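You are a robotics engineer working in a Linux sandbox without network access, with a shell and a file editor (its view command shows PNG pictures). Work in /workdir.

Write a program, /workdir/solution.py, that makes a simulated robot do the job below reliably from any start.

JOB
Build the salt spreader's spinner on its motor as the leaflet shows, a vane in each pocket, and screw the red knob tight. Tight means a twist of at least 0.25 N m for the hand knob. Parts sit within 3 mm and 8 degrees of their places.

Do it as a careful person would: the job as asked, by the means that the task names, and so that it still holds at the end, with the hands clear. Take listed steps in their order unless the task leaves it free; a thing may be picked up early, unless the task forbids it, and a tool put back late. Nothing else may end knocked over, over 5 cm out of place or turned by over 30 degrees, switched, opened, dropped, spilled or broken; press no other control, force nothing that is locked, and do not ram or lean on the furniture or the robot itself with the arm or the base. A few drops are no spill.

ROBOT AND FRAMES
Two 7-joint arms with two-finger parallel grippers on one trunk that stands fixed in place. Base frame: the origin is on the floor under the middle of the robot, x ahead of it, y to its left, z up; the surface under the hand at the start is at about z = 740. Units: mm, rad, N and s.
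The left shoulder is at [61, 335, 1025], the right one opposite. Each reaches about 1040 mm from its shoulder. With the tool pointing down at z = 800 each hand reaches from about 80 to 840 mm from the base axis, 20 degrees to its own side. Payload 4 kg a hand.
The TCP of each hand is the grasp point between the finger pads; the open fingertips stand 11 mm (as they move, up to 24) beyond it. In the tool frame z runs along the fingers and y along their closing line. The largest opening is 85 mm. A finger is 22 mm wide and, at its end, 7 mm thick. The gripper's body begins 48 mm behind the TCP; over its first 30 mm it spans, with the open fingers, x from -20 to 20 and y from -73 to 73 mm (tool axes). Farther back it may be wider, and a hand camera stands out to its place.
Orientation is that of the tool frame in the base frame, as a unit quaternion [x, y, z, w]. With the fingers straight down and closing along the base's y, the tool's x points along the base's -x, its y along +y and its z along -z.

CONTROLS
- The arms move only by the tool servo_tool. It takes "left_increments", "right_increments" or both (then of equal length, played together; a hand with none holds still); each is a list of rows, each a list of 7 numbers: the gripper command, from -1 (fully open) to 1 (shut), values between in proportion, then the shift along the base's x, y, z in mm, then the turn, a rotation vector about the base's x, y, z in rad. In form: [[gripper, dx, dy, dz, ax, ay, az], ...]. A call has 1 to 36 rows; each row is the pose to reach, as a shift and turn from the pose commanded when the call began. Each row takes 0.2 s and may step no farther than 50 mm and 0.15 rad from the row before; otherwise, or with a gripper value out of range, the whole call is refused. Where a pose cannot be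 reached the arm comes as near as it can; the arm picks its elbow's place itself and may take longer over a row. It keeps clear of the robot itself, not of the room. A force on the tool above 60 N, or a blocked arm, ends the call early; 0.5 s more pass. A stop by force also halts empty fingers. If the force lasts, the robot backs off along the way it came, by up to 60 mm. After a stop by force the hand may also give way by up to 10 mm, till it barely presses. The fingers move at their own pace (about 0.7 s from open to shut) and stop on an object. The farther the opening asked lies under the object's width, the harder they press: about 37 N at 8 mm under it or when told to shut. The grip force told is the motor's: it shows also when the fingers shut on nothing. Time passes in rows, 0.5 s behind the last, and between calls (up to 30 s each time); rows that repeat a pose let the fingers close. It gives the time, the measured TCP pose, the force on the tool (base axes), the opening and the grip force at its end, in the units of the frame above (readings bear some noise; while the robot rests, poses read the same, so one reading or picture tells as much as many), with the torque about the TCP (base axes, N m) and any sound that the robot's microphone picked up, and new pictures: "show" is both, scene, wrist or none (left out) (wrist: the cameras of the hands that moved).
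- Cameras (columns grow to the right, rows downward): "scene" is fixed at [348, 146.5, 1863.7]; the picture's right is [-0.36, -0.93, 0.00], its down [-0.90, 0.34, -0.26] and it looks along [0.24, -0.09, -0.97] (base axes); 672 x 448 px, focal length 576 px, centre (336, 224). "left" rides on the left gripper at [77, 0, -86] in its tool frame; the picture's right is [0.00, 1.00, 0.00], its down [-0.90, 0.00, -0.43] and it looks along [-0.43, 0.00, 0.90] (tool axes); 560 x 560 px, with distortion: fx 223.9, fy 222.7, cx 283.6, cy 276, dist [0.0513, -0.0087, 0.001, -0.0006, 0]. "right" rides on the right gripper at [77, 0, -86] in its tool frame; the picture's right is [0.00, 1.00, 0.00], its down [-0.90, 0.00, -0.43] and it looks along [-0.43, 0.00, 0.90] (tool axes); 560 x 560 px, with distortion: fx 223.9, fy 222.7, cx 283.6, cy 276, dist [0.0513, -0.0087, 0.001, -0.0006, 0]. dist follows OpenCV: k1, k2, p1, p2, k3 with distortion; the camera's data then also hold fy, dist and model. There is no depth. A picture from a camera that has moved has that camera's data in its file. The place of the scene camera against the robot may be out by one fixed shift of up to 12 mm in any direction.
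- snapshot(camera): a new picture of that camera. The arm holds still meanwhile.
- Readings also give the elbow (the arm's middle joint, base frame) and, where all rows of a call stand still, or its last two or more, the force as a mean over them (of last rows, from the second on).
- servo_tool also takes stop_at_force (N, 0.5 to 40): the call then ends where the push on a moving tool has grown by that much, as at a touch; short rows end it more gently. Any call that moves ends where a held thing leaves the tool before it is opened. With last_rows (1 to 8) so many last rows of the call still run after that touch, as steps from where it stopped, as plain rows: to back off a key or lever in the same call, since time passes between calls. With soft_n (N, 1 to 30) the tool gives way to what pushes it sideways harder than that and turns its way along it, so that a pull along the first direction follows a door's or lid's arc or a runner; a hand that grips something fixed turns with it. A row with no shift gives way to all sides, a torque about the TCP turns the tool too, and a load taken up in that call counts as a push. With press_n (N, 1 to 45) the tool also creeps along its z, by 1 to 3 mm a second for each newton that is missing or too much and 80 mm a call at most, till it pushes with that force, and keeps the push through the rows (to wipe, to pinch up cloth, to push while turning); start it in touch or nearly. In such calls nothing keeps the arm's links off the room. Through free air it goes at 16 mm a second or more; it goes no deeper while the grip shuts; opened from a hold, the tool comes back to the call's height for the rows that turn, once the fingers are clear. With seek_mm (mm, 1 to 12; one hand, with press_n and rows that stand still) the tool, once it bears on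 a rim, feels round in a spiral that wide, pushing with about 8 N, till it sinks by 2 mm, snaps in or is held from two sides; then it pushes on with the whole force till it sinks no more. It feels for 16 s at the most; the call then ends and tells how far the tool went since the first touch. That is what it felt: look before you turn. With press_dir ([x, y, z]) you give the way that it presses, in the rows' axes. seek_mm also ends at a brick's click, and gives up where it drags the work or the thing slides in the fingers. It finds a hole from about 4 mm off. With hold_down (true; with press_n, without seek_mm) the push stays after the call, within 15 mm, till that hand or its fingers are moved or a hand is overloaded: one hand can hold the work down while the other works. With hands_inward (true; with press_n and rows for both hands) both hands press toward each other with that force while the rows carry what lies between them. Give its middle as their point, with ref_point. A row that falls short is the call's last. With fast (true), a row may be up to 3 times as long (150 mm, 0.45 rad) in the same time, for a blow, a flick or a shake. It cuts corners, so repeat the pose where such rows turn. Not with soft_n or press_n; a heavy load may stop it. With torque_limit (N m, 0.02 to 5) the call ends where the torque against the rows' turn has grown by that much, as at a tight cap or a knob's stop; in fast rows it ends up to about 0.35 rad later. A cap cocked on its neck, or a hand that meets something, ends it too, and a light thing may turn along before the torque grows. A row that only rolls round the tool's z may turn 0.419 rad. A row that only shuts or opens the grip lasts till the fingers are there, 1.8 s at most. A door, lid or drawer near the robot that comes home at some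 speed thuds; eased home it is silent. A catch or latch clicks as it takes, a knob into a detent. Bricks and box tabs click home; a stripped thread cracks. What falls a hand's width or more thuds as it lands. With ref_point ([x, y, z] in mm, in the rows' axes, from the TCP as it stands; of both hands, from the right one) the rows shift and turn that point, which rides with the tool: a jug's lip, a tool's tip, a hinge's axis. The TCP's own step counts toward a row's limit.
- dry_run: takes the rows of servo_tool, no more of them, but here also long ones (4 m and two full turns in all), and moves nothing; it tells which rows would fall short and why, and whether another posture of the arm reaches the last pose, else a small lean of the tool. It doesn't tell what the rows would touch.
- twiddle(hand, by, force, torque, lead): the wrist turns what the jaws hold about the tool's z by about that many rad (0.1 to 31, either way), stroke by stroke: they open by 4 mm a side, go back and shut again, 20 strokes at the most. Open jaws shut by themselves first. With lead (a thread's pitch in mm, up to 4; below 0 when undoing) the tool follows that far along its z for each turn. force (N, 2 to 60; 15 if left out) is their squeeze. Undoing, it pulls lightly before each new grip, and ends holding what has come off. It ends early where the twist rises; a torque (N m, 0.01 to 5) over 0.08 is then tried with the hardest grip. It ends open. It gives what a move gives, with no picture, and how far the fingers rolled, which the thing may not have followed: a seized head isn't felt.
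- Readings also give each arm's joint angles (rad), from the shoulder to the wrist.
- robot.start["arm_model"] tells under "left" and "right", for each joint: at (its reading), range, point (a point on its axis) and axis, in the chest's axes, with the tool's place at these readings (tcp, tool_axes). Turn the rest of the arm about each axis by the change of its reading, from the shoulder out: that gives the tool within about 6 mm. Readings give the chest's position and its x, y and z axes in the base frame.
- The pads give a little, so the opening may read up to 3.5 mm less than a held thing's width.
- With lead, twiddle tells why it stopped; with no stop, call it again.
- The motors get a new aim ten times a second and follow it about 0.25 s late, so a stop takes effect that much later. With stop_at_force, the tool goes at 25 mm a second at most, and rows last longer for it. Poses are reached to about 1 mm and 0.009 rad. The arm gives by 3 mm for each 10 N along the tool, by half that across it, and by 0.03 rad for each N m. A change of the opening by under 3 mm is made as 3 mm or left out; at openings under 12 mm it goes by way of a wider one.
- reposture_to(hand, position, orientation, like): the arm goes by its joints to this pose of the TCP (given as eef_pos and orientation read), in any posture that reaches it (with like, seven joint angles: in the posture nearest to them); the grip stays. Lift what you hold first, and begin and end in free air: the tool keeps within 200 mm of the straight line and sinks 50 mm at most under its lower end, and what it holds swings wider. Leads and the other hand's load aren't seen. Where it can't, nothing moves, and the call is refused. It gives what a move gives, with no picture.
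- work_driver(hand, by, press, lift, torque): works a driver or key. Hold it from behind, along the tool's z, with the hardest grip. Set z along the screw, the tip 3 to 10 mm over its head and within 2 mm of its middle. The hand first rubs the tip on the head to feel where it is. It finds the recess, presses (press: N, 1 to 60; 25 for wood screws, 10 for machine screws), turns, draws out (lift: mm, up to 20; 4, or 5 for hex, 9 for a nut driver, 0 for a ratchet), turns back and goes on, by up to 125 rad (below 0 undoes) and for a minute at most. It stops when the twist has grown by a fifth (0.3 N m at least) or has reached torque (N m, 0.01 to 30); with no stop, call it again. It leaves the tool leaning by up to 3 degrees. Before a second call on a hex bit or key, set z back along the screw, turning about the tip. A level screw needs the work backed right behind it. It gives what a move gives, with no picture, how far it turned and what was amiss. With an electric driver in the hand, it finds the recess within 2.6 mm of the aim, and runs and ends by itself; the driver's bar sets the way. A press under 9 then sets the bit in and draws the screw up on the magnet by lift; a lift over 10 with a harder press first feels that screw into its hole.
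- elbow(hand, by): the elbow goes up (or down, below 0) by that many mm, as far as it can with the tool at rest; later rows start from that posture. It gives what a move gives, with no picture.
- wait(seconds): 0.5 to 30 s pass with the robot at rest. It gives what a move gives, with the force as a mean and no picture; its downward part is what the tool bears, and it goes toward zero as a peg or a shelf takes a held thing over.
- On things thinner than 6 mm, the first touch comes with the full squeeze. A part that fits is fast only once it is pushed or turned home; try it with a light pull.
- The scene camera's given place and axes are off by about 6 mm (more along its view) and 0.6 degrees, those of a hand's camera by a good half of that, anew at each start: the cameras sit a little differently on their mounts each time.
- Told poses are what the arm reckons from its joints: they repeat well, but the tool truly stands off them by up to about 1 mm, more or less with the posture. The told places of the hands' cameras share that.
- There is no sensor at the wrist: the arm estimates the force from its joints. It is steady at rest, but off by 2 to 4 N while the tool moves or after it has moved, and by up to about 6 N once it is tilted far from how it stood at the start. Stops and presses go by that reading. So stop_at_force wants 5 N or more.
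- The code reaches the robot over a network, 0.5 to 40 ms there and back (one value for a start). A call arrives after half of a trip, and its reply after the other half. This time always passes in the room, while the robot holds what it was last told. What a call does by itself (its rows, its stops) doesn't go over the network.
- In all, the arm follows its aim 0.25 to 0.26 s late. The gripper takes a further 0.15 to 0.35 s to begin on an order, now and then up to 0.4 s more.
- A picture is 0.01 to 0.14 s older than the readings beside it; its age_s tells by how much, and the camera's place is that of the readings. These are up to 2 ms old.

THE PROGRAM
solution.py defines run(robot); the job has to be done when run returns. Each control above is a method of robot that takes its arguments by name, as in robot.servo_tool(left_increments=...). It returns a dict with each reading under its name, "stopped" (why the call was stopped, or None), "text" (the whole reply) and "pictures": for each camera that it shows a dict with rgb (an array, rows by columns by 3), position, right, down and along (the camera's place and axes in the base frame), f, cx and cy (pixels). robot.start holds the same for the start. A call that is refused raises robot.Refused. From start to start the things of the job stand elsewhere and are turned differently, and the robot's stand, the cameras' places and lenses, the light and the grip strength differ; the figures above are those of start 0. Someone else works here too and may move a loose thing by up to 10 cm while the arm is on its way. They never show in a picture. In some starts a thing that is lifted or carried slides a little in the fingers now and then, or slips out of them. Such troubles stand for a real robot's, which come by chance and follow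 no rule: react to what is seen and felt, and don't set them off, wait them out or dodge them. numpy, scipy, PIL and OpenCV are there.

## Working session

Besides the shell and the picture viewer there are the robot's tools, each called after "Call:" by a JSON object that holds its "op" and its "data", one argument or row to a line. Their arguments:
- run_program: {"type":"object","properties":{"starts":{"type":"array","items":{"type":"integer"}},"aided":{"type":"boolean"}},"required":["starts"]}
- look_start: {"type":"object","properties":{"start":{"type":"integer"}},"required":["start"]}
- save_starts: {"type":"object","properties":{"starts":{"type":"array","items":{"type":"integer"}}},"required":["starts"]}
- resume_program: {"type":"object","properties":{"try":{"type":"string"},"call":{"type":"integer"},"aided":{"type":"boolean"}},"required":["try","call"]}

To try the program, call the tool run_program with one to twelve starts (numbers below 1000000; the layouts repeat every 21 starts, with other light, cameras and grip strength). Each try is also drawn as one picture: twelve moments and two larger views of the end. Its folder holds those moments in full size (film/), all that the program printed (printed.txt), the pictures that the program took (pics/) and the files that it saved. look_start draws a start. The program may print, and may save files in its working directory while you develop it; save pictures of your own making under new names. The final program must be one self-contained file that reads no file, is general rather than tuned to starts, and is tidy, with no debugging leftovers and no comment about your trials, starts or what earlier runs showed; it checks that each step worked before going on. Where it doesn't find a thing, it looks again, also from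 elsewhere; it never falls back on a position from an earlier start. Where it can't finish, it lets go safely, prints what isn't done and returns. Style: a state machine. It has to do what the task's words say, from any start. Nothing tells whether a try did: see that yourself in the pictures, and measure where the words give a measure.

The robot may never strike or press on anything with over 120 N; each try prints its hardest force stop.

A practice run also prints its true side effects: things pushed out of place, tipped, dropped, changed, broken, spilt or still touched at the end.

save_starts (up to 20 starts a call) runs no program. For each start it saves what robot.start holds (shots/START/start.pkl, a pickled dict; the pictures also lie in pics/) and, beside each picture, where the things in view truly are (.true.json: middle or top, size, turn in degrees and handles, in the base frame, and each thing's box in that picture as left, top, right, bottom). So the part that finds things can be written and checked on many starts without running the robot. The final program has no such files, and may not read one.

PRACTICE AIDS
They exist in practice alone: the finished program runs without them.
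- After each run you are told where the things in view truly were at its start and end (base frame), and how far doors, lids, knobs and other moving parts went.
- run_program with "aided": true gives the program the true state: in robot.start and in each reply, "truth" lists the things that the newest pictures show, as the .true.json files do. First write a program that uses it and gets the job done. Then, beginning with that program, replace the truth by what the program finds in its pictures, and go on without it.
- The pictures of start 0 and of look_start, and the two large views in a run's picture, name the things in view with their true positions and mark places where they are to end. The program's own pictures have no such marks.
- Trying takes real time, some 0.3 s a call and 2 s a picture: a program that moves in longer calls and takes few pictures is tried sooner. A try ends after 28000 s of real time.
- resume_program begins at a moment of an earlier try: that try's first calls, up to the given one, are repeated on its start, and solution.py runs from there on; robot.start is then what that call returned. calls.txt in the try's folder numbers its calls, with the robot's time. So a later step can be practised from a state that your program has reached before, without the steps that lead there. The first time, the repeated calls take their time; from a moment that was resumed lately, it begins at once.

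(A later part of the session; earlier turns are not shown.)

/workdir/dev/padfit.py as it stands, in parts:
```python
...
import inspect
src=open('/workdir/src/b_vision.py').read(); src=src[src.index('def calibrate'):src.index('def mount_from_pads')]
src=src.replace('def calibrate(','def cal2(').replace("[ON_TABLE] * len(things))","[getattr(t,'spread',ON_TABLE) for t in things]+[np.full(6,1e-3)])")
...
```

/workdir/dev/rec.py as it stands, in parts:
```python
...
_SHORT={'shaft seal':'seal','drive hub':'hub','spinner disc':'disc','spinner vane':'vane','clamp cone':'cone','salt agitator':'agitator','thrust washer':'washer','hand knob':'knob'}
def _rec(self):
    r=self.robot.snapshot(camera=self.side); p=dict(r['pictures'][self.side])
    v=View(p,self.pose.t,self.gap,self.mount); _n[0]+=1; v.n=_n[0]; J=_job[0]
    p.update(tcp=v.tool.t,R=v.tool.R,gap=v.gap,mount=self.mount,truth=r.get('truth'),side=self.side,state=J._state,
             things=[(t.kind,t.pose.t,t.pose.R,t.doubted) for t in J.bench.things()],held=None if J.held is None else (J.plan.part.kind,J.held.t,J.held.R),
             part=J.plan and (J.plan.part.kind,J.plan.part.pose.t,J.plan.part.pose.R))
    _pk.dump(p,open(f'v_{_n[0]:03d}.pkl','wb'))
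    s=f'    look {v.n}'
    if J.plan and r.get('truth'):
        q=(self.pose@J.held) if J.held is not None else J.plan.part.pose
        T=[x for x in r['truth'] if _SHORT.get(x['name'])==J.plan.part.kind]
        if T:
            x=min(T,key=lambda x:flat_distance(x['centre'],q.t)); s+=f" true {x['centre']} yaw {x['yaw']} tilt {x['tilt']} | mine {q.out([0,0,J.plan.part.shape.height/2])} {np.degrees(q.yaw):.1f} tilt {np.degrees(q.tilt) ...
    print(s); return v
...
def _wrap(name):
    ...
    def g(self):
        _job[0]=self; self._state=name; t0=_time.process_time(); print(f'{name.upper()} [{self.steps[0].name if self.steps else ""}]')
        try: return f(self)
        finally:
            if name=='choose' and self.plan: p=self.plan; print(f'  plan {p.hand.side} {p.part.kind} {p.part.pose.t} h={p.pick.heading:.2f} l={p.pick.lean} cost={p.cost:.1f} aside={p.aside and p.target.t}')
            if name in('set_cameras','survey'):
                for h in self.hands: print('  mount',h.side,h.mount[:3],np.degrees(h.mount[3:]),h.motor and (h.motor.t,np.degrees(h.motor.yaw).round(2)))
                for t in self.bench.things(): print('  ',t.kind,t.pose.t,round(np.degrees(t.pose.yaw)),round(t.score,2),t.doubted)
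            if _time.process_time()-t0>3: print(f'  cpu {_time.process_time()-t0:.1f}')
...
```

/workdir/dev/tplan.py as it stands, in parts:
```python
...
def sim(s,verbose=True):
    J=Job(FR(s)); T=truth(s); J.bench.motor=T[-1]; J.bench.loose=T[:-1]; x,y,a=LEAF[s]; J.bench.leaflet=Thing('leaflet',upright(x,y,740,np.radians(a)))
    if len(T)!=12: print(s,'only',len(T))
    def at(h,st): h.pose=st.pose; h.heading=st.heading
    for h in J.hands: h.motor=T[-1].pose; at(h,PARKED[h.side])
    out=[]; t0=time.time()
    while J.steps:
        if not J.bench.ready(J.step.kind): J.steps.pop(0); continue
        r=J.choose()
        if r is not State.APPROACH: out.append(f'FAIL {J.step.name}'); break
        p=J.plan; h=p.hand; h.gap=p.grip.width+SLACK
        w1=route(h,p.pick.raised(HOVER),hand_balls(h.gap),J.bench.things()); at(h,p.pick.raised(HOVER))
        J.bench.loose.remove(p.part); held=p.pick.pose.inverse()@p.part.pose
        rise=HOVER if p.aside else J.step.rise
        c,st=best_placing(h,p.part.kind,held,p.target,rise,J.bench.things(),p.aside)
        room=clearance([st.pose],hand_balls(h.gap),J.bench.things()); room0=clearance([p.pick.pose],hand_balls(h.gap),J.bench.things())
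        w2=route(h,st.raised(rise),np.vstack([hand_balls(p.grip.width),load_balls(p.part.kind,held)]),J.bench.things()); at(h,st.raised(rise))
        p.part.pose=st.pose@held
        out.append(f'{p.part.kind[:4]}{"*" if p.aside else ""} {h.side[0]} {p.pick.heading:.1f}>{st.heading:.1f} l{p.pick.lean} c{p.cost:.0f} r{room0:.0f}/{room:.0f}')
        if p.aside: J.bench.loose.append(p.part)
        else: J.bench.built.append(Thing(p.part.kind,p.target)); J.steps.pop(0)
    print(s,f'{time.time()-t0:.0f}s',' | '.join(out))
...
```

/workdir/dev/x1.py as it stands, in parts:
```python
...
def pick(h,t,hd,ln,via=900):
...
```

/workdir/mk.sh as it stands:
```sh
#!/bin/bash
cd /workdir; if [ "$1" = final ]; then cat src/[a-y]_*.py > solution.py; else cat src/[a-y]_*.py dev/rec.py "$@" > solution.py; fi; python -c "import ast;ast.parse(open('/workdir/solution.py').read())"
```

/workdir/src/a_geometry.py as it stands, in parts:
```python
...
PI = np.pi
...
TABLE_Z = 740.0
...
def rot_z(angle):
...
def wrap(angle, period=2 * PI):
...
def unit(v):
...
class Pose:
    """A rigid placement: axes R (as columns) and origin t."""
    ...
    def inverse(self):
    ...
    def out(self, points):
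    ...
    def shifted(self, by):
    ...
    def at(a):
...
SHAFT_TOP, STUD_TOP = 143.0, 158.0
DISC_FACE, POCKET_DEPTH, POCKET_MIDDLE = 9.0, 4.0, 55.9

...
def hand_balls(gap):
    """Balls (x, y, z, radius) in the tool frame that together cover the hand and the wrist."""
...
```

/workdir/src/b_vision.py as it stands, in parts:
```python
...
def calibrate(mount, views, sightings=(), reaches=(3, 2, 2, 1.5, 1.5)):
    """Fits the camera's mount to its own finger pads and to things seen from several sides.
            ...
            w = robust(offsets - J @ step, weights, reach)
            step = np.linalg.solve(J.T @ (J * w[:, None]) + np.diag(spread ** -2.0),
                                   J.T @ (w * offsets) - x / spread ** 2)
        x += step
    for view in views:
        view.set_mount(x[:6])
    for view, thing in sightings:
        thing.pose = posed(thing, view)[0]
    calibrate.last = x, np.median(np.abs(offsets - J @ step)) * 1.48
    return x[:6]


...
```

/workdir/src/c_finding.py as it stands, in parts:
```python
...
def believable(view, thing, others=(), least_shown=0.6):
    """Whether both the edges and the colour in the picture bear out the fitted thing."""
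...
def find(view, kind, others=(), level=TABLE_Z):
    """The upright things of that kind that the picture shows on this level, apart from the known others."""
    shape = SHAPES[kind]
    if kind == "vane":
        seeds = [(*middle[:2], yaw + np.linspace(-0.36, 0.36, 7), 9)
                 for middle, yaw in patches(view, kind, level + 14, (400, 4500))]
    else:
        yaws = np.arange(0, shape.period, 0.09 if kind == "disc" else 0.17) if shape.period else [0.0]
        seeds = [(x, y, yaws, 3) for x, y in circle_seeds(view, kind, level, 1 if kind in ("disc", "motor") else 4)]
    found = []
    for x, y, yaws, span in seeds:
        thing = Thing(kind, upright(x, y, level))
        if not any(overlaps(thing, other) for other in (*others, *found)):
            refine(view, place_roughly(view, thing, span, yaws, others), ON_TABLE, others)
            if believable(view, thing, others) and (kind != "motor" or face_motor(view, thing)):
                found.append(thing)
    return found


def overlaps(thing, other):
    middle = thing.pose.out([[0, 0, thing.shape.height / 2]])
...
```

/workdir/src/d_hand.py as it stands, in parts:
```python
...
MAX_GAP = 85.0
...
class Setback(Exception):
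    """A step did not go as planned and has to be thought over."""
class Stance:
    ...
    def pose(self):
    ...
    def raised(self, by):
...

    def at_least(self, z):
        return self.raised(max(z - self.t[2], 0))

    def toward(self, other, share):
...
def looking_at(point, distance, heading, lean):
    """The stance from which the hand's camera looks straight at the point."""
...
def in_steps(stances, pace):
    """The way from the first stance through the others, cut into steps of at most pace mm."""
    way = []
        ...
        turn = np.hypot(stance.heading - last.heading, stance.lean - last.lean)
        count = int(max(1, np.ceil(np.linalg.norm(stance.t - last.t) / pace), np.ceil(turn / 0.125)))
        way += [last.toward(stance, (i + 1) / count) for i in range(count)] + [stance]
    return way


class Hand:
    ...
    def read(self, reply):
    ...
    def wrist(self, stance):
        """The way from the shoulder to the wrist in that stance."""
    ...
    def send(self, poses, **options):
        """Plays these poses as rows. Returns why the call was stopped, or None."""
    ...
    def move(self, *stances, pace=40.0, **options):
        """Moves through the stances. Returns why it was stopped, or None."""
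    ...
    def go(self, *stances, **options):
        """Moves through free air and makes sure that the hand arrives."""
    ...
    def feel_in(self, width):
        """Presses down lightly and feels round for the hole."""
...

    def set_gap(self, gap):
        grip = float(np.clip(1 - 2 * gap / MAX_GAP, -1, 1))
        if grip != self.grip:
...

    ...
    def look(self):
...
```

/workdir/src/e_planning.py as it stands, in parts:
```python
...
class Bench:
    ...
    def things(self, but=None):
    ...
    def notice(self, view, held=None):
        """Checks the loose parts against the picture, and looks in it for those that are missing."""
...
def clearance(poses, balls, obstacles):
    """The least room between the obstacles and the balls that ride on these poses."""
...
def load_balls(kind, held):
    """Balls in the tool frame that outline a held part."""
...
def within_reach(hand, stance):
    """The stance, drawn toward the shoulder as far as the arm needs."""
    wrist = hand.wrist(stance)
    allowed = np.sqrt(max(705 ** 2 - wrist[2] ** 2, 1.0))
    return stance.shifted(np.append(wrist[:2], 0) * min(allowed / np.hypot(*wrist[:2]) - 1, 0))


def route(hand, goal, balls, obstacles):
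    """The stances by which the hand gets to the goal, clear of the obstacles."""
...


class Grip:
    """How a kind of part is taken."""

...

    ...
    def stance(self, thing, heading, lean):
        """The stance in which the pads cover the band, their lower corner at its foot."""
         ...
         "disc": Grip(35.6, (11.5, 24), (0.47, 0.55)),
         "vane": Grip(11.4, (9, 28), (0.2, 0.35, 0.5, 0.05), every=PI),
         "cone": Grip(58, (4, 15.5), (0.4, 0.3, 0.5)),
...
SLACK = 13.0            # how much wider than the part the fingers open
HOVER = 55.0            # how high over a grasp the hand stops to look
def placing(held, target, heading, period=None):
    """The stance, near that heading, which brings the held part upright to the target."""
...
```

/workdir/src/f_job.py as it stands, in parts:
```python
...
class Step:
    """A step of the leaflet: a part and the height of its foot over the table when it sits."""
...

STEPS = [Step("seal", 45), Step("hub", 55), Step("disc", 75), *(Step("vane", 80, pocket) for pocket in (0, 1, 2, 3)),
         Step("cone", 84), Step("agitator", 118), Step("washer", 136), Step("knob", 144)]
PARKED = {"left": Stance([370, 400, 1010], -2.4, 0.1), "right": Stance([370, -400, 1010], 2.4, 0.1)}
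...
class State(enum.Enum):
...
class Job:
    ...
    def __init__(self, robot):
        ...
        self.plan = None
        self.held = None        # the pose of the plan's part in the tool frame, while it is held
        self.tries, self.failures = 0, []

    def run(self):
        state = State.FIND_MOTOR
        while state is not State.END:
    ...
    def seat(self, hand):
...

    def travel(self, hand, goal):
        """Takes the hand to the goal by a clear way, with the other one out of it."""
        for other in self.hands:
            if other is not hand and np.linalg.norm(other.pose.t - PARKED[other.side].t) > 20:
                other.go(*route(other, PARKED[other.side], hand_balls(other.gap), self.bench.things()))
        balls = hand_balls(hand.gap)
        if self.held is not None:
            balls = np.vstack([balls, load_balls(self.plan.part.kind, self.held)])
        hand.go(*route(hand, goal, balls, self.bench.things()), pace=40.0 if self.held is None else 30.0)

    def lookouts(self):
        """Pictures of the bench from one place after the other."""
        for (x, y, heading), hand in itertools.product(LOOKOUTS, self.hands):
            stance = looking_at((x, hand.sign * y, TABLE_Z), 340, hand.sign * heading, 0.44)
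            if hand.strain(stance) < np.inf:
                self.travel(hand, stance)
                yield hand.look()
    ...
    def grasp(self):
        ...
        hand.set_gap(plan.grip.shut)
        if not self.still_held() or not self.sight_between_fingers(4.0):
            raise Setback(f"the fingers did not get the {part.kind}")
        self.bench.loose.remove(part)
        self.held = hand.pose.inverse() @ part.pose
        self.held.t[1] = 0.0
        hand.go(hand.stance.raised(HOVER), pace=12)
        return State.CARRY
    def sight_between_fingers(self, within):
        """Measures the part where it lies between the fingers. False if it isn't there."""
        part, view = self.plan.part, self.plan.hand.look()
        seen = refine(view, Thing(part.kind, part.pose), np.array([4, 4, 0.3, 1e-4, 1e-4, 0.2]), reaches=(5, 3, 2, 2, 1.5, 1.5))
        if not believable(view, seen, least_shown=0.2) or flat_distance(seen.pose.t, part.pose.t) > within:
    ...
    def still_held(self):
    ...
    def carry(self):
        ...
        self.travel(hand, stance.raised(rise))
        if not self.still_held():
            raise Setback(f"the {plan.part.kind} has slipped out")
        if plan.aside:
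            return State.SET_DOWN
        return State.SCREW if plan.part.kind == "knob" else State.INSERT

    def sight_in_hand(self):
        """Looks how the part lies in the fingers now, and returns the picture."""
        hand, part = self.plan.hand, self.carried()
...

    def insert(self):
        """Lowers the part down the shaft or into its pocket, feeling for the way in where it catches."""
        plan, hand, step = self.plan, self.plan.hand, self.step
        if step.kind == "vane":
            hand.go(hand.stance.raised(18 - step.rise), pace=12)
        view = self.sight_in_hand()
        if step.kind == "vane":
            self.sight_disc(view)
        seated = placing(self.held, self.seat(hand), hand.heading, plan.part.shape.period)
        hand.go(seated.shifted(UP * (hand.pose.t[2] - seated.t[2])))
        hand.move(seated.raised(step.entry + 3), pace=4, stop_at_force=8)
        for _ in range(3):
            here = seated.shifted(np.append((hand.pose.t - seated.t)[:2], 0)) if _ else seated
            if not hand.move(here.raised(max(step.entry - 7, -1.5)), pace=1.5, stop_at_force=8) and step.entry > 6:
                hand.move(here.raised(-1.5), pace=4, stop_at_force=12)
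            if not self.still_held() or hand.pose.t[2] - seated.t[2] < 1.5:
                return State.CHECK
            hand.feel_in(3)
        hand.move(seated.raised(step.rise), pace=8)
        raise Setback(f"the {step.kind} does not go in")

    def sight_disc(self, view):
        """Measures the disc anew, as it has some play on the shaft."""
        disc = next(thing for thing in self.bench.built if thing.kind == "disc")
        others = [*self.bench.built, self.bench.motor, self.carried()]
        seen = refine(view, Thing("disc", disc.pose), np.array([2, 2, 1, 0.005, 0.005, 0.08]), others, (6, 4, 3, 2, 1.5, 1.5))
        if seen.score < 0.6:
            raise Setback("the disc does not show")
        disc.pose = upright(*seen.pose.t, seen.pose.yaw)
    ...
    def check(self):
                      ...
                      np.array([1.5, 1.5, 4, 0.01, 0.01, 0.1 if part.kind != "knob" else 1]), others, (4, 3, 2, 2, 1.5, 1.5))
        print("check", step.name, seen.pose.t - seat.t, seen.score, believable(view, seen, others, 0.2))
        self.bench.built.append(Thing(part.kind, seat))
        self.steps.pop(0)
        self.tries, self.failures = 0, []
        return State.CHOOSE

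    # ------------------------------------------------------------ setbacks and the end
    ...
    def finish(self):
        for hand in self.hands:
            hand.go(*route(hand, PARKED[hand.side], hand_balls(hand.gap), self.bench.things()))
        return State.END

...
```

View /tmp/a.png

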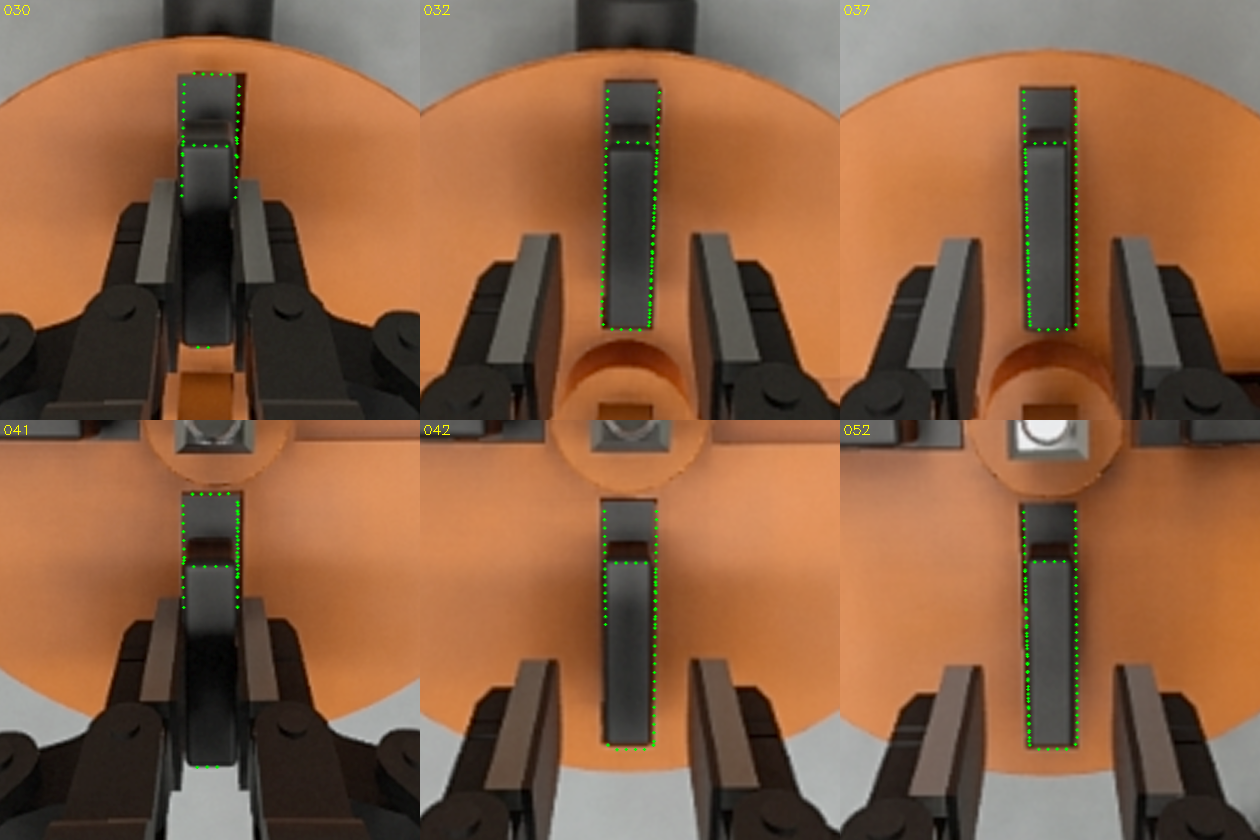

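```bash
cd /workdir; python - <<'EOF'
p='src/a_geometry.py'; s=open(p).read()
s=s.replace("9.0, 4.0, 55.9","9.0, 6.0, 55.9"); open(p,'w').write(s)

p='src/b_vision.py'; s=open(p).read()
s=s.replace("    calibrate.last = x, np.median(np.abs(offsets - J @ step)) * 1.48\n",""); open(p,'w').write(s)

p='src/c_finding.py'; s=open(p).read()
s=s.replace("""                found.append(thing)
    return found


def overlaps""","""                thing.pose.t[2] = level
                found.append(thing)
    return found


def overlaps"""); open(p,'w').write(s)

p='src/e_planning.py'; s=open(p).read()
a=s.index('def route'); b=s.index('class Grip')
s=s[:a]+'''def ways(start, goal, axis):
    """Ways from start to goal that rise in one place, cross over and sink in another."""
    def outward(end):
        away = np.append(unit(end.t[:2] - axis[:2]), 0)
        return [end.shifted(away * by) for by in (0, 35, 70, 110)]

    risers = outward(start) + [start.toward(goal, share) for share in np.arange(0.1, 0.95, 0.1)]
    yield [goal]
    for z in np.unique(np.maximum(TABLE_Z + np.array([0, 130, 200, 260, 330]), max(start.t[2], goal.t[2]))):
        for riser, sinker in itertools.product(risers, outward(goal)):
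            yield [riser.at_height(start.t[2]), riser.at_height(z), sinker.at_height(z), sinker, goal]
        around = start.toward(goal, 0.5).shifted([-150, 0, 0])
        yield [start.at_height(z), around.at_height(z), goal.at_height(z), goal]


def route(hand, goal, balls, obstacles, axis, loaded=False):
    """The stances by which the hand gets to the goal, clear of the obstacles. A load is kept low."""
    start = hand.stance

    def length(way):
        points = np.array([stance.t for stance in (start, *way)])
        heights = (points[1:, 2] + points[:-1, 2]) / 2 - TABLE_Z
        return np.linalg.norm(np.diff(points, axis=0), axis=1) @ (heights if loaded else np.ones(len(way)))

    wanted = min(18.0, *(clearance([end.pose], balls, obstacles) - 1 for end in (start, goal)))
    options = [[within_reach(hand, stance) for stance in way[:-1]] + [goal] for way in ways(start, goal, axis)]
    best = (min(wanted, 1.0), None)
    for way in sorted(options, key=length):
        steps = in_steps([start, *way], 15.0)
        if all(290 < np.linalg.norm(hand.wrist(step)) < 733 for step in steps):
            room = clearance([step.pose for step in steps], balls, obstacles)
            if room >= wanted:
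                return way
            best = max(best, (room, way), key=lambda option: option[0])
    if best[1] is None:
        raise Setback(f"no clear way for the {hand.side} hand")
    return best[1]


'''+s[b:]
s=s.replace('''    allowed = np.sqrt(max(705 ** 2 - wrist[2] ** 2, 1.0))''','''    allowed = np.sqrt(max(722 ** 2 - wrist[2] ** 2, 1.0))''')
open(p,'w').write(s)

p='src/d_hand.py'; s=open(p).read()
s=s.replace('''    def at_least(self, z):
        return self.raised(max(z - self.t[2], 0))
''','''    def at_height(self, z):
        return self.raised(z - self.t[2])
''')
s=s.replace('''        count = int(max(1, np.ceil(np.linalg.norm(stance.t - last.t) / pace), np.ceil(turn / 0.125)))
        way += [last.toward(stance, (i + 1) / count) for i in range(count)] + [stance]
    return way
''','''        count = int(np.ceil(max(np.linalg.norm(stance.t - last.t) / pace, turn / 0.125) - 0.01))
        way += [last.toward(stance, (i + 1) / count) for i in range(count)] + [stance] * (count > 0)
    return way or stances[-1:]
''')
s=s.replace('''    def set_gap(''','''    def rub(self, *shifts):
        """Presses down lightly while the hand goes to and fro."""
        poses = [stance.pose for stance in in_steps([self.stance.shifted(by) for by in (0, *shifts, 0)], 1.0)]
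        return self.send(poses, press_n=7, press_dir=[0, 0, -1])

    def set_gap(''')
open(p,'w').write(s)

p='src/f_job.py'; s=open(p).read()
s=s.replace('Step("vane", 80, pocket)','Step("vane", 78, pocket)')
a=s.index('    def travel'); b=s.index('    def lookouts')
s=s[:a]+'''    def travel(self, hand, goal):
        """Takes the hand to the goal by a clear way, with the other one out of it."""
        for other in self.hands:
            if other is not hand and np.linalg.norm(other.pose.t - PARKED[other.side].t) > 20:
                self.steer(other, PARKED[other.side])
        self.steer(hand, goal)

    def steer(self, hand, goal):
        loaded = self.held is not None and hand is self.plan.hand
        balls = hand_balls(hand.gap)
        if loaded:
            balls = np.vstack([balls, load_balls(self.plan.part.kind, self.held)])
        axis = self.bench.motor.pose.t if self.bench.motor else goal.t
        hand.go(*route(hand, goal, balls, self.bench.things(), axis, loaded), pace=22.0 if loaded else 40.0)

'''+s[b:]
s=s.replace('''        if not self.still_held() or not self.sight_between_fingers(4.0):
            raise Setback(f"the fingers did not get the {part.kind}")
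        self.bench.loose.remove(part)
        self.held = hand.pose.inverse() @ part.pose
        self.held.t[1] = 0.0
''','''        if not self.still_held():
            raise Setback(f"the fingers did not get the {part.kind}")
        self.bench.loose.remove(part)
        if part.kind == "vane":
            part.pose = Pose(part.pose.t, rot_z(wrap(hand.heading - part.pose.yaw, PI)) @ part.pose.R)
        self.held = hand.pose.inverse() @ part.pose
        self.held.t[1] = 0.0
''')
s=s.replace("np.array([4, 4, 0.3, 1e-4, 1e-4, 0.2])","np.array([4, 4, 0.1, 1e-4, 1e-4, 0.2])")
a=s.index('    def insert'); b=s.index('    def sight_disc')
s=s[:a]+'''    def insert(self):
        """Lowers the part down the shaft or into its pocket, feeling for the way in where it catches."""
        plan, hand, step = self.plan, self.plan.hand, self.step
        if step.kind == "vane":
            hand.go(hand.stance.raised(20 - step.rise), pace=12)
        view = self.sight_in_hand()
        if step.kind == "vane":
            self.sight_disc(view)
        seated = placing(self.held, self.seat(hand), hand.heading, plan.part.shape.period)
        hand.go(seated.at_height(hand.pose.t[2]))
        stages = [(step.entry + 3, 4, 8), (max(step.entry - 7, -2), 1.5, 8), (-2, 4, 18)]
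        for _ in range(4):
            for height, pace, force in stages:
                if hand.pose.t[2] - seated.t[2] > height + 2.5:
                    if hand.move(seated.raised(height), pace=pace, stop_at_force=force):
                        break
            if self.still_held() and hand.pose.t[2] - seated.t[2] > (4 if step.kind == "vane" else 2):
                hand.feel_in(3)
            if self.still_held() and step.kind == "vane":
                along = self.seat(hand).R[:, 0]
                hand.rub(-2.2 * along, 2.2 * along)
            if not self.still_held() or hand.pose.t[2] - seated.t[2] < 2:
                return State.CHECK
            seated = hand.stance.at_height(seated.t[2])
        hand.move(seated.raised(step.rise), pace=8)
        raise Setback(f"the {step.kind} does not go in")

'''+s[b:]
s=s.replace('''        print("check", step.name, seen.pose.t - seat.t, seen.score, believable(view, seen, others, 0.2))
''','''        print("check", step.name, seen.pose.t - seat.t, seen.score, believable(view, seen, others, 0.2))
        if step.pocket == 3 or step.kind == "knob":
            for heading in (3.1, 2.3, -1.57):
                self.travel(hand, within_reach(hand, looking_at(hand.motor.out([0, 0, 95]), 230, hand.sign * heading, -0.3)))
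                hand.look()
''')
s=s.replace('''        self.held = None
        hand.set_gap(self.plan.grip.width + SLACK)
        hand.move(hand.stance.at_least(self.plan.pick.t[2] + HOVER), pace=15)
        return State.CHOOSE
''','''        lost = self.held is not None
        self.held = None
        hand.set_gap(self.plan.grip.width + SLACK)
        hand.move(hand.stance.at_height(max(hand.pose.t[2], self.plan.pick.t[2] + HOVER)), pace=15)
        if lost:
            self.failures.pop()
            spot = np.append(hand.pose.t[:2], TABLE_Z + 20)
            hand.set_gap(MAX_GAP)
            for heading, lean in ((0.8, 0.44), (2.4, -0.1), (-0.8, 0.1)):
                self.travel(hand, within_reach(hand, looking_at(spot, 330, hand.sign * heading, lean)))
                self.bench.notice(hand.look())
        return State.CHOOSE
''')
s=s.replace('''            hand.go(*route(hand, PARKED[hand.side], hand_balls(hand.gap), self.bench.things()))
        return State.END''','''            self.steer(hand, PARKED[hand.side])
        return State.END''')
open(p,'w').write(s)

p='dev/tplan.py'; s=open(p).read()
s=s.replace("hand_balls(h.gap),J.bench.things()); at(h,p.pick","hand_balls(h.gap),J.bench.things(),T[-1].pose.t); at(h,p.pick")
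s=s.replace("held)]),J.bench.things()); at","held)]),J.bench.things(),T[-1].pose.t,True); at")
s=s.replace("r{room0:.0f}/{room:.0f}')","r{room0:.0f}/{room:.0f} w{len(w1)}{len(w2)}')")
open(p,'w').write(s)

p='dev/rec.py'; s=open(p).read()
s=s.replace("""    if J.plan and r.get('truth'):
""","""    if J._state=='recover' and r.get('truth'):
        s+=' '+str([(x['name'],x['centre'],x['yaw'],x['tilt']) for x in r['truth'] if _SHORT.get(x['name'])==J.plan.part.kind])
    elif J.plan and r.get('truth'):
""")
s=s.replace("""            if name in('set_cameras','survey'):""","""            if name in('set_cameras',):""")
open(p,'w').write(s)
EOF
cd dev; timeout 550 python tplan.py 0 1 2 4 17| cut -c1-520; cd ..; ./mk.sh
```

```text
0 5s seal r 1.0>0.0 l0.58 c1 r41/9 w15 | hub r 1.8>0.6 l0.58 c0 r35/13 w15 | vane* r 0.5>0.8 l0.3 c1 r7/44 w55 | agit* r 1.4>2.4 l0.3 c3 r6/60 w15 | disc l -1.0>-0.3 l0.47 c0 r60/13 w15 | vane r 0.8>0.0 l0.2 c3 r44/3 w15 | vane r 0.3>1.6 l0.2 c3 r39/3 w55 | vane r 0.0>0.0 l0.2 c3 r60/3 w55 | vane r -0.4>1.6 l0.2 c3 r34/3 w55 | cone r 1.0>0.8 l0.4 c1 r49/7 w15 | agit r 2.4>0.8 l0.5 c1 r60/12 w15 | wash r 0.8>0.8 l0.5 c0 r46/8 w55 | knob l -1.1>-0.8 l0.0 c4 r25/15 w15
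1 5s seal r 0.8>0.0 l0.58 c0 r21/9 w15 | hub r 1.6>0.4 l0.58 c0 r31/13 w15 | disc l -1.0>-1.0 l0.47 c0 r60/13 w15 | vane r 0.3>0.0 l0.2 c3 r40/3 w55 | vane r 0.0>1.6 l0.2 c3 r17/3 w54 | vane r -0.1>0.0 l0.2 c3 r60/3 w41 | vane r -0.1>1.6 l0.35 c5 r10/3 w55 | cone r 1.8>0.8 l0.4 c1 r60/7 w15 | agit r 1.2>0.8 l0.5 c0 r20/12 w55 | wash r 0.8>0.8 l0.5 c0 r60/8 w55 | knob l -1.2>-0.8 l0.0 c3 r23/15 w55
2 4s seal r 1.0>0.0 l0.58 c0 r16/9 w15 | hub r 1.6>0.9 l0.58 c0 r33/13 w15 | vane* r 0.5>0.8 l0.3 c5 r3/23 w55 | vane* r 0.1>0.8 l0.3 c0 r17/25 w15 | knob* r 0.5>0.8 l0.1 c10 r1/60 w15 | disc l -0.5>-1.1 l0.47 c0 r60/13 w15 | vane r 0.8>0.0 l0.2 c3 r25/3 w55 | vane r 0.8>1.6 l0.2 c3 r41/3 w55 | vane r 0.3>0.0 l0.2 c2 r53/3 w41 | vane r -0.4>1.6 l0.2 c3 r32/3 w55 | cone r 1.3>0.8 l0.4 c1 r60/7 w15 | agit r -0.1>0.8 l0.5 c0 r38/12 w55 | wash r 0.3>0.8 l0.5 c0 r60/8 w55 | knob l -1.3>-0.8 l0.0 c4 r60/15 w15
4 4s seal r 1.3>0.0 l0.58 c1 r18/9 w15 | hub r 1.3>0.9 l0.58 c0 r13/13 w55 | vane* r -0.0>1.6 l0.3 c3 r6/60 w51 | agit* r 0.7>1.6 l0.7 c12 r1/18 w11 | disc l -0.8>-1.1 l0.47 c0 r60/13 w15 | vane r 0.5>0.0 l0.2 c3 r23/3 w15 | vane r -0.1>1.6 l0.2 c3 r30/3 w55 | vane r -0.3>0.0 l0.2 c3 r45/3 w55 | vane r 1.6>1.6 l0.2 c3 r34/3 w51 | cone r 0.8>0.8 l0.4 c1 r41/7 w15 | agit r 1.6>0.8 l0.5 c0 r60/12 w15 | wash r 0.8>0.8 l0.5 c0 r44/8 w55 | knob l -0.9>-0.8 l0.0 c3 r13/15 w55
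17 5s seal r 1.6>0.0 l0.58 c1 r29/9 w15 | hub r 1.6>-0.0 l0.58 c0 r39/13 w15 | vane* r 0.0>1.6 l0.3 c0 r17/60 w55 | agit* r 2.3>0.8 l0.1 c9 r1/42 w11 | knob* l -0.7>-0.8 l0.3 c1 r9/19 w15 | disc l -0.8>-1.4 l0.47 c0 r60/13 w15 | vane r 0.4>0.0 l0.2 c3 r52/3 w15 | vane r -0.1>1.6 l0.2 c3 r13/3 w55 | vane r -0.2>0.0 l0.2 c3 r42/3 w55 | vane r 1.6>1.6 l0.2 c3 r52/3 w51 | cone r 0.8>0.8 l0.4 c1 r60/7 w15 | agit r 2.4>0.8 l0.5 c1 r60/12 w15 | wash r 0.8>0.8 l0.5 c0 r60/8 w55 | knob l -0.8>-0.8 l0.0 c3 r17/15 w55
```

```bash
cd /workdir; sed -i 's/Grip(11.4, (9, 28)/Grip(11.4, (11, 28)/' src/e_planning.py; ./mk.sh
```

```text
(no output)
```

Call:
{"op": "run_program", "data": {
  "starts": [0,1,2],
  "aided": true
}}

```text
start 0: the program ran to its end; ended at 669 s after 251 calls; force stops 0; side effects: none; picture: runs/009_start0/film.png
truly, at the start (base frame, mm): shaft seal middle [540.0, -212.0, 745.0], turned -90.0 degrees; drive hub middle [450.0, -138.0, 750.0], turned -112.0 degrees; spinner disc middle [619.0, 302.0, 752.0], turned -44.0 degrees; spinner vane middle [722.0, -110.0, 754.0], turned 28.0 degrees; spinner vane middle [769.0, -190.0, 754.0], turned -25.0 degrees; spinner vane middle [646.0, -241.0, 754.0], turned 20.0 degrees; spinner vane middle [716.0, -359.0, 754.0], turned 0.0 degrees; clamp cone middle [505.0, -331.0, 757.0], turned -76.0 degrees; salt agitator middle [629.0, -92.0, 749.0], turned -54.0 degrees; thrust washer middle [766.0, -266.0, 744.0], turned -81.0 degrees; hand knob middle [459.0, 15.0, 755.0], turned -121.0 degrees
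truly, at the end (base frame, mm): spinner disc middle [660.0, 0.0, 827.0], turned 0.0 degrees; spinner vane middle [715.0, 0.0, 832.0], turned 0.0 degrees; spinner vane middle [769.0, -190.0, 754.0], turned -25.0 degrees; spinner vane middle [646.0, -241.0, 754.0], turned 20.0 degrees; spinner vane middle [716.0, -359.0, 754.0], turned 0.0 degrees; clamp cone middle [505.0, -331.0, 757.0], turned -76.0 degrees; salt agitator middle [620.0, -330.0, 749.0], turned -90.0 degrees; thrust washer middle [766.0, -266.0, 744.0], turned -81.0 degrees; hand knob middle [459.0, 15.0, 755.0], turned -121.0 degrees
ess_dir': [0, 0, -1]} right hand out of reach, approached as far as the arm can: row 8 (row 8: joint 4 at its end (1 is at the shoulder); short by 0.0 mm and 0.0 rad)
    r t=634 n=7 [715.8   1.8 870.8] h=0.02 l=0.06 err=[-0.6   1.1   8.55] F=[-2.  -0.1  1. ] gap=11.9 {'stop_at_force': 8} stopped in row 7 (right hand): the force on the tool changed by as much as was asked; the commanded pose now lies on the row's line, as far along as the tool got
    r t=638 n=3 [718.    7.2 870.5] h=0.02 l=0.09 err=[ 2.2  5.4 -0.3] F=[  2.6 -10.1   6.5] gap=11.9 {'press_n': 9, 'press_dir': [0, 0, -1], 'seek_mm': 3} right hand out of reach, approached as far as the arm can: row 3 (row 3: joint 4 at its end (1 is at the shoulder); short by 0.0 mm and 0.0 rad) the right tool went since the first touch: [2.4, 5.4, -0.1]
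    r t=641 n=14 [717.9   7.2 870.8] h=0.02 l=0.08 err=[-0.1  0.   0.3] F=[  2.8 -11.2   6.7] gap=11.9 {'press_n': 7, 'press_dir': [0, 0, -1]} 
    r t=643 n=7 [718.3   6.6 870.7] h=0.02 l=0.09 err=[ 0.4  -0.6   8.45] F=[-3.5 -3.5  2.1] gap=11.9 {'stop_at_force': 8} stopped in row 7 (right hand): the force on the tool changed by as much as was asked; the commanded pose now lies on the row's line, as far along as the tool got
    r t=655 n=3 [714.7  -0.6 865.5] h=0.01 l=0.18 err=[-3.6 -7.2 -5.2] F=[-0.1  1.9  0.9] gap=11.9 {'press_n': 9, 'press_dir': [0, 0, -1], 'seek_mm': 3} the right tool went since the first touch: [-3.4, -7.2, -5.2] stopped in row 3 (right hand): it sank and bears again, or is held from two sides; the commanded pose is now the measured one
    r t=658 n=14 [716.2   0.2 864.4] h=0.01 l=0.19 err=[ 1.5  0.8 -1.1] F=[-1.7  0.7  6.1] gap=11.9 {'press_n': 7, 'press_dir': [0, 0, -1]} 
CHECK [vane 1]
    r t=660 n=2 [716.2   0.2 864. ] h=0.01 l=0.19 err=[ 0.   0.  -0.4] F=[-1.6 -2.2 -0.9] gap=24.8  
    r t=661 n=5 [714.   -1.2 902.2] h=0.01 l=0.18 err=[-2.2 -1.4 -6.8] F=[-1.9 -0.2 -2.1] gap=24.8  
CHECK: the right hand did not get through: out of reach
RECOVER [vane 1]
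    r t=662 n=1 [713.9  -1.1 902.1] h=0.01 l=0.18 err=[-0.1  0.1 -0.1] F=[-1.9 -0.4 -2. ] gap=24.8  
CHOOSE [vane 1]
  plan right vane [727.72   0.13 821.56] h=0.77 l=0.2 cost=1.8 aside=False
FINISH [vane 1]
    r t=668 n=25 [ 370.2 -399.8 1010. ] h=2.40 l=0.10 err=[0.2 0.2 0. ] F=[-0.6  0.4  0.7] gap=24.8  
    l t=668 n=2 [ 370.1  399.9 1010.3] h=-2.40 l=0.11 err=[ 0.1 -0.1  0.3] F=[-1.5  2.4 -0.2] gap=49.3  
Not done: vane 1, vane 2, vane 3, vane 4, cone, agitator, washer, knob

start 1: the program ran to its end; ended at 224 s after 117 calls; force stops 0; side effects: none; picture: runs/009_start1/film.png
truly, at the start (base frame, mm): shaft seal middle [587.0, -216.0, 745.0], turned -75.0 degrees; drive hub middle [464.0, -206.0, 750.0], turned -112.0 degrees; spinner disc middle [550.0, 256.0, 752.0], turned -90.0 degrees; spinner vane middle [553.0, -76.0, 754.0], turned -6.0 degrees; spinner vane middle [622.0, -163.0, 754.0], turned 1.0 degrees; spinner vane middle [700.0, -241.0, 754.0], turned 20.0 degrees; spinner vane middle [596.0, -327.0, 754.0], turned -8.0 degrees; clamp cone middle [440.0, -290.0, 757.0], turned -78.0 degrees; salt agitator middle [753.0, -153.0, 749.0], turned -66.0 degrees; thrust washer middle [825.0, -244.0, 744.0], turned -86.0 degrees; hand knob middle [473.0, 47.0, 755.0], turned -67.0 degrees
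truly, at the end (base frame, mm): spinner disc middle [660.0, 0.0, 827.0], turned -89.0 degrees; spinner vane middle [553.0, -76.0, 754.0], turned -6.0 degrees; spinner vane middle [622.0, -163.0, 754.0], turned 1.0 degrees; spinner vane middle [716.0, 1.0, 832.0], turned 1.0 degrees; spinner vane middle [596.0, -327.0, 754.0], turned -8.0 degrees; clamp cone middle [440.0, -290.0, 757.0], turned -78.0 degrees; salt agitator middle [753.0, -153.0, 749.0], turned -66.0 degrees; thrust washer middle [825.0, -244.0, 744.0], turned -86.0 degrees; hand knob middle [473.0, 47.0, 755.0], turned -67.0 degrees
=[-0.18 -0.53 -5.52] F=[-0.2 -0.6 -0.1] gap=24.9  
APPROACH: the right hand did not get through: out of reach
RECOVER [vane 1]
    r t=197 n=2 [ 592.3 -327.5  826.5] h=-0.14 l=0.20 err=[ 0.    0.   -5.52] F=[-0.1 -0.5 -0.1] gap=24.9  
CHOOSE [vane 1]
  plan right vane [ 596.   -327.48  740.  ] h=3.00 l=0.2 cost=8.1 aside=False
APPROACH [vane 1]
    r t=202 n=23 [ 598.5 -328.1  826.4] h=2.64 l=0.20 err=[-0.18 -0.17 -4.98] F=[-0.7  0.6  0.3] gap=24.9  
    r t=203 n=4 [ 599.  -328.2  826.9] h=3.00 l=0.20 err=[-0.51 -0.21 -5.12] F=[-0.4 -0.4  0.1] gap=24.9  
APPROACH: the right hand did not get through: out of reach
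RECOVER [vane 1]
    r t=204 n=2 [ 598.8 -328.1  826.9] h=3.00 l=0.20 err=[-0.2   0.1  -5.12] F=[-0.5 -1.8 -0.8] gap=24.9  
CHOOSE [vane 1]
  plan left vane [553.95 -74.57 740.  ] h=-0.12 l=0.35 cost=9.0 aside=False
APPROACH [vane 1]
    l t=206 n=2 [ 369.9  399.9 1009.6] h=-2.40 l=0.10 err=[-0.1 -0.1 -0.4] F=[ 0.9 -1.1 -0.5] gap=24.0  
    r t=208 n=9 [ 369.6 -399.7 1004.8] h=2.40 l=0.10 err=[-0.4  0.3 -5.2] F=[-1.9 -0.2  0.7] gap=24.9  
APPROACH: the right hand did not get through: out of reach
RECOVER [vane 1]
    l t=209 n=1 [ 369.9  399.9 1009.6] h=-2.40 l=0.10 err=[0. 0. 0.] F=[-0.1 -2.  -0.1] gap=24.0  
CHOOSE [vane 1]
  plan right vane [ 596.   -327.48  740.  ] h=-0.14 l=0.2 cost=12.2 aside=False
APPROACH [vane 1]
    r t=214 n=22 [ 592.2 -327.5  826.3] h=-0.14 l=0.21 err=[-0.28 -0.53 -5.72] F=[-0.7 -1.   0.6] gap=24.9  
APPROACH: the right hand did not get through: out of reach
RECOVER [vane 1]
    r t=215 n=2 [ 592.2 -327.7  826.8] h=-0.14 l=0.21 err=[ 0.   -0.2  -5.22] F=[-0.6 -1.4  0.7] gap=24.9  
CHOOSE [vane 1]
  plan right vane [ 596.   -327.48  740.  ] h=3.00 l=0.2 cost=13.1 aside=False
APPROACH [vane 1]
    r t=220 n=23 [ 598.3 -328.   826.3] h=2.64 l=0.20 err=[-0.37 -0.05 -5.12] F=[-0.6  0.2 -1.7] gap=24.9  
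    r t=221 n=4 [ 598.8 -328.9  826.7] h=3.00 l=0.21 err=[-0.71 -0.91 -5.32] F=[-1.1 -0.5 -0.9] gap=24.9  
APPROACH: the right hand did not get through: out of reach
RECOVER [vane 1]
    r t=222 n=2 [ 598.3 -329.1  826.8] h=3.00 l=0.21 err=[-0.5  -0.2  -5.22] F=[-1.2  0.4 -0.3] gap=24.9  
CHOOSE [vane 1]
  plan right vane [ 596.   -327.48  740.  ] h=3.00 l=0.2 cost=13.1 aside=False
FINISH [vane 1]
    r t=224 n=9 [ 369.2 -399.7 1004.6] h=2.40 l=0.10 err=[-0.8  0.3 -5.4] F=[-0.4  0.4  0.4] gap=24.9  
FINISH: the right hand did not get through: out of reach
Not done: vane 1, vane 2, vane 3, vane 4, cone, agitator, washer, knob

start 2: the program ran to its end; ended at 492 s after 212 calls; force stops 0; side effects: sp vane3 is still touched; picture: runs/009_start2/film.png
truly, at the start (base frame, mm): shaft seal middle [566.0, -213.0, 745.0], turned -76.0 degrees; drive hub middle [450.0, -115.0, 750.0], turned -51.0 degrees; spinner disc middle [624.0, 315.0, 752.0], turned -57.0 degrees; spinner vane middle [711.0, -89.0, 754.0], turned 30.0 degrees; spinner vane middle [648.0, -217.0, 754.0], turned -21.0 degrees; spinner vane middle [749.0, -137.0, 754.0], turned 4.0 degrees; spinner vane middle [601.0, -331.0, 754.0], turned 19.0 degrees; clamp cone middle [489.0, -300.0, 757.0], turned -67.0 degrees; salt agitator middle [765.0, -226.0, 749.0], turned -48.0 degrees; thrust washer middle [877.0, -272.0, 744.0], turned -94.0 degrees; hand knob middle [581.0, -1.0, 755.0], turned -91.0 degrees
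truly, at the end (base frame, mm): spinner disc middle [660.0, 0.0, 827.0], turned 0.0 degrees; spinner vane middle [716.0, 0.0, 832.0], turned 0.0 degrees; spinner vane middle [648.0, -217.0, 754.0], turned -21.0 degrees; spinner vane middle [601.0, -269.0, 754.0], turned 45.0 degrees; spinner vane middle [368.0, -399.0, 984.0], turned 137.0 degrees; clamp cone middle [489.0, -300.0, 757.0], turned -67.0 degrees; salt agitator middle [765.0, -226.0, 749.0], turned -48.0 degrees; thrust washer middle [877.0, -272.0, 744.0], turned -94.0 degrees; hand knob middle [431.0, 291.0, 755.0], turned -75.0 degrees
.9 {'stop_at_force': 8} stopped in row 4 (right hand): the force on the tool changed by as much as was asked; the commanded pose now lies on the row's line, as far along as the tool got
    r t=471 n=3 [706.8   7.2 879.1] h=-0.03 l=0.20 err=[ 0.7 -1.  -0.9] F=[2.5 0.2 6.2] gap=11.9 {'press_n': 9, 'press_dir': [0, 0, -1], 'seek_mm': 3} the right tool went since the first touch: [1.1, -1.0, -0.2]
    r t=474 n=14 [707.2   6.9 878.9] h=-0.00 l=0.20 err=[ 0.4 -0.3 -0.2] F=[ 0.3 -2.3  6.7] gap=11.9 {'press_n': 7, 'press_dir': [0, 0, -1]} 
    r t=476 n=3 [706.3   5.7 886.9] h=-0.00 l=0.18 err=[-0.9  -1.2  -5.71] F=[ 0.2 -1.3 -1.4] gap=11.9  
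INSERT: the vane does not go in
RECOVER [vane 1]
CARRY [vane 1]
    r t=477 n=2 [711.   -1.  886.2] h=0.01 l=0.18 err=[-0.91 -1.47 -6.86] F=[ 0.2 -1.5 -0.5] gap=11.9  
CARRY: the right hand did not get through: out of reach
RECOVER [vane 1]
CARRY [vane 1]
    r t=478 n=2 [711.4   0.3 894. ] h=0.01 l=0.18 err=[-0.51 -0.17  0.94] F=[ 0.  -1.7 -0.5] gap=11.9  
INSERT [vane 1]
    r t=479 n=3 [711.7   0.3 879.3] h=0.01 l=0.19 err=[0.3 0.  5.3] F=[ 0.3 -1.9  3.6] gap=11.9  
INSERT: the right hand did not get through: out of reach
RECOVER [vane 1]
CARRY [vane 1]
    r t=480 n=2 [711.    0.3 893.2] h=0.01 l=0.18 err=[-0.91 -0.17  0.14] F=[ 0.5 -1.  -0.3] gap=11.9  
INSERT [vane 1]
    r t=481 n=3 [712.    0.4 879.4] h=0.01 l=0.19 err=[1.  0.1 6.2] F=[ 0.8 -1.1  4. ] gap=11.9  
INSERT: the right hand did not get through: out of reach
RECOVER [vane 1]
CARRY [vane 1]
    r t=482 n=2 [710.6   0.2 887.6] h=0.01 l=0.18 err=[-1.31 -0.27 -5.46] F=[ 1.5 -0.9 -0.7] gap=11.9  
CARRY: the right hand did not get through: out of reach
RECOVER [vane 1]
CARRY [vane 1]
    r t=483 n=2 [710.5   0.3 888. ] h=0.01 l=0.18 err=[-1.41 -0.17 -5.06] F=[ 1.5 -0.9 -0.7] gap=11.9  
CARRY: the right hand did not get through: out of reach
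RECOVER [vane 1]
CARRY [vane 1]
    r t=484 n=2 [710.5   0.3 887.9] h=0.01 l=0.18 err=[-1.41 -0.17 -5.16] F=[ 1.5 -0.9 -0.7] gap=11.9  
CARRY: the right hand did not get through: out of reach
RECOVER [vane 1]
CARRY [vane 1]
    r t=485 n=2 [710.5   0.3 887.9] h=0.01 l=0.18 err=[-1.41 -0.17 -5.16] F=[ 1.5 -0.8 -0.7] gap=11.9  
CARRY: the right hand did not get through: out of reach
FINISH [vane 1]
    r t=492 n=34 [ 368.3 -400.2 1005. ] h=2.40 l=0.09 err=[-1.7 -0.2 -5. ] F=[ 1.3 -1.  -0.7] gap=11.9  
FINISH: the right hand did not get through: out of reach
Not done: vane 1, vane 2, vane 3, vane 4, cone, agitator, washer, knob
```

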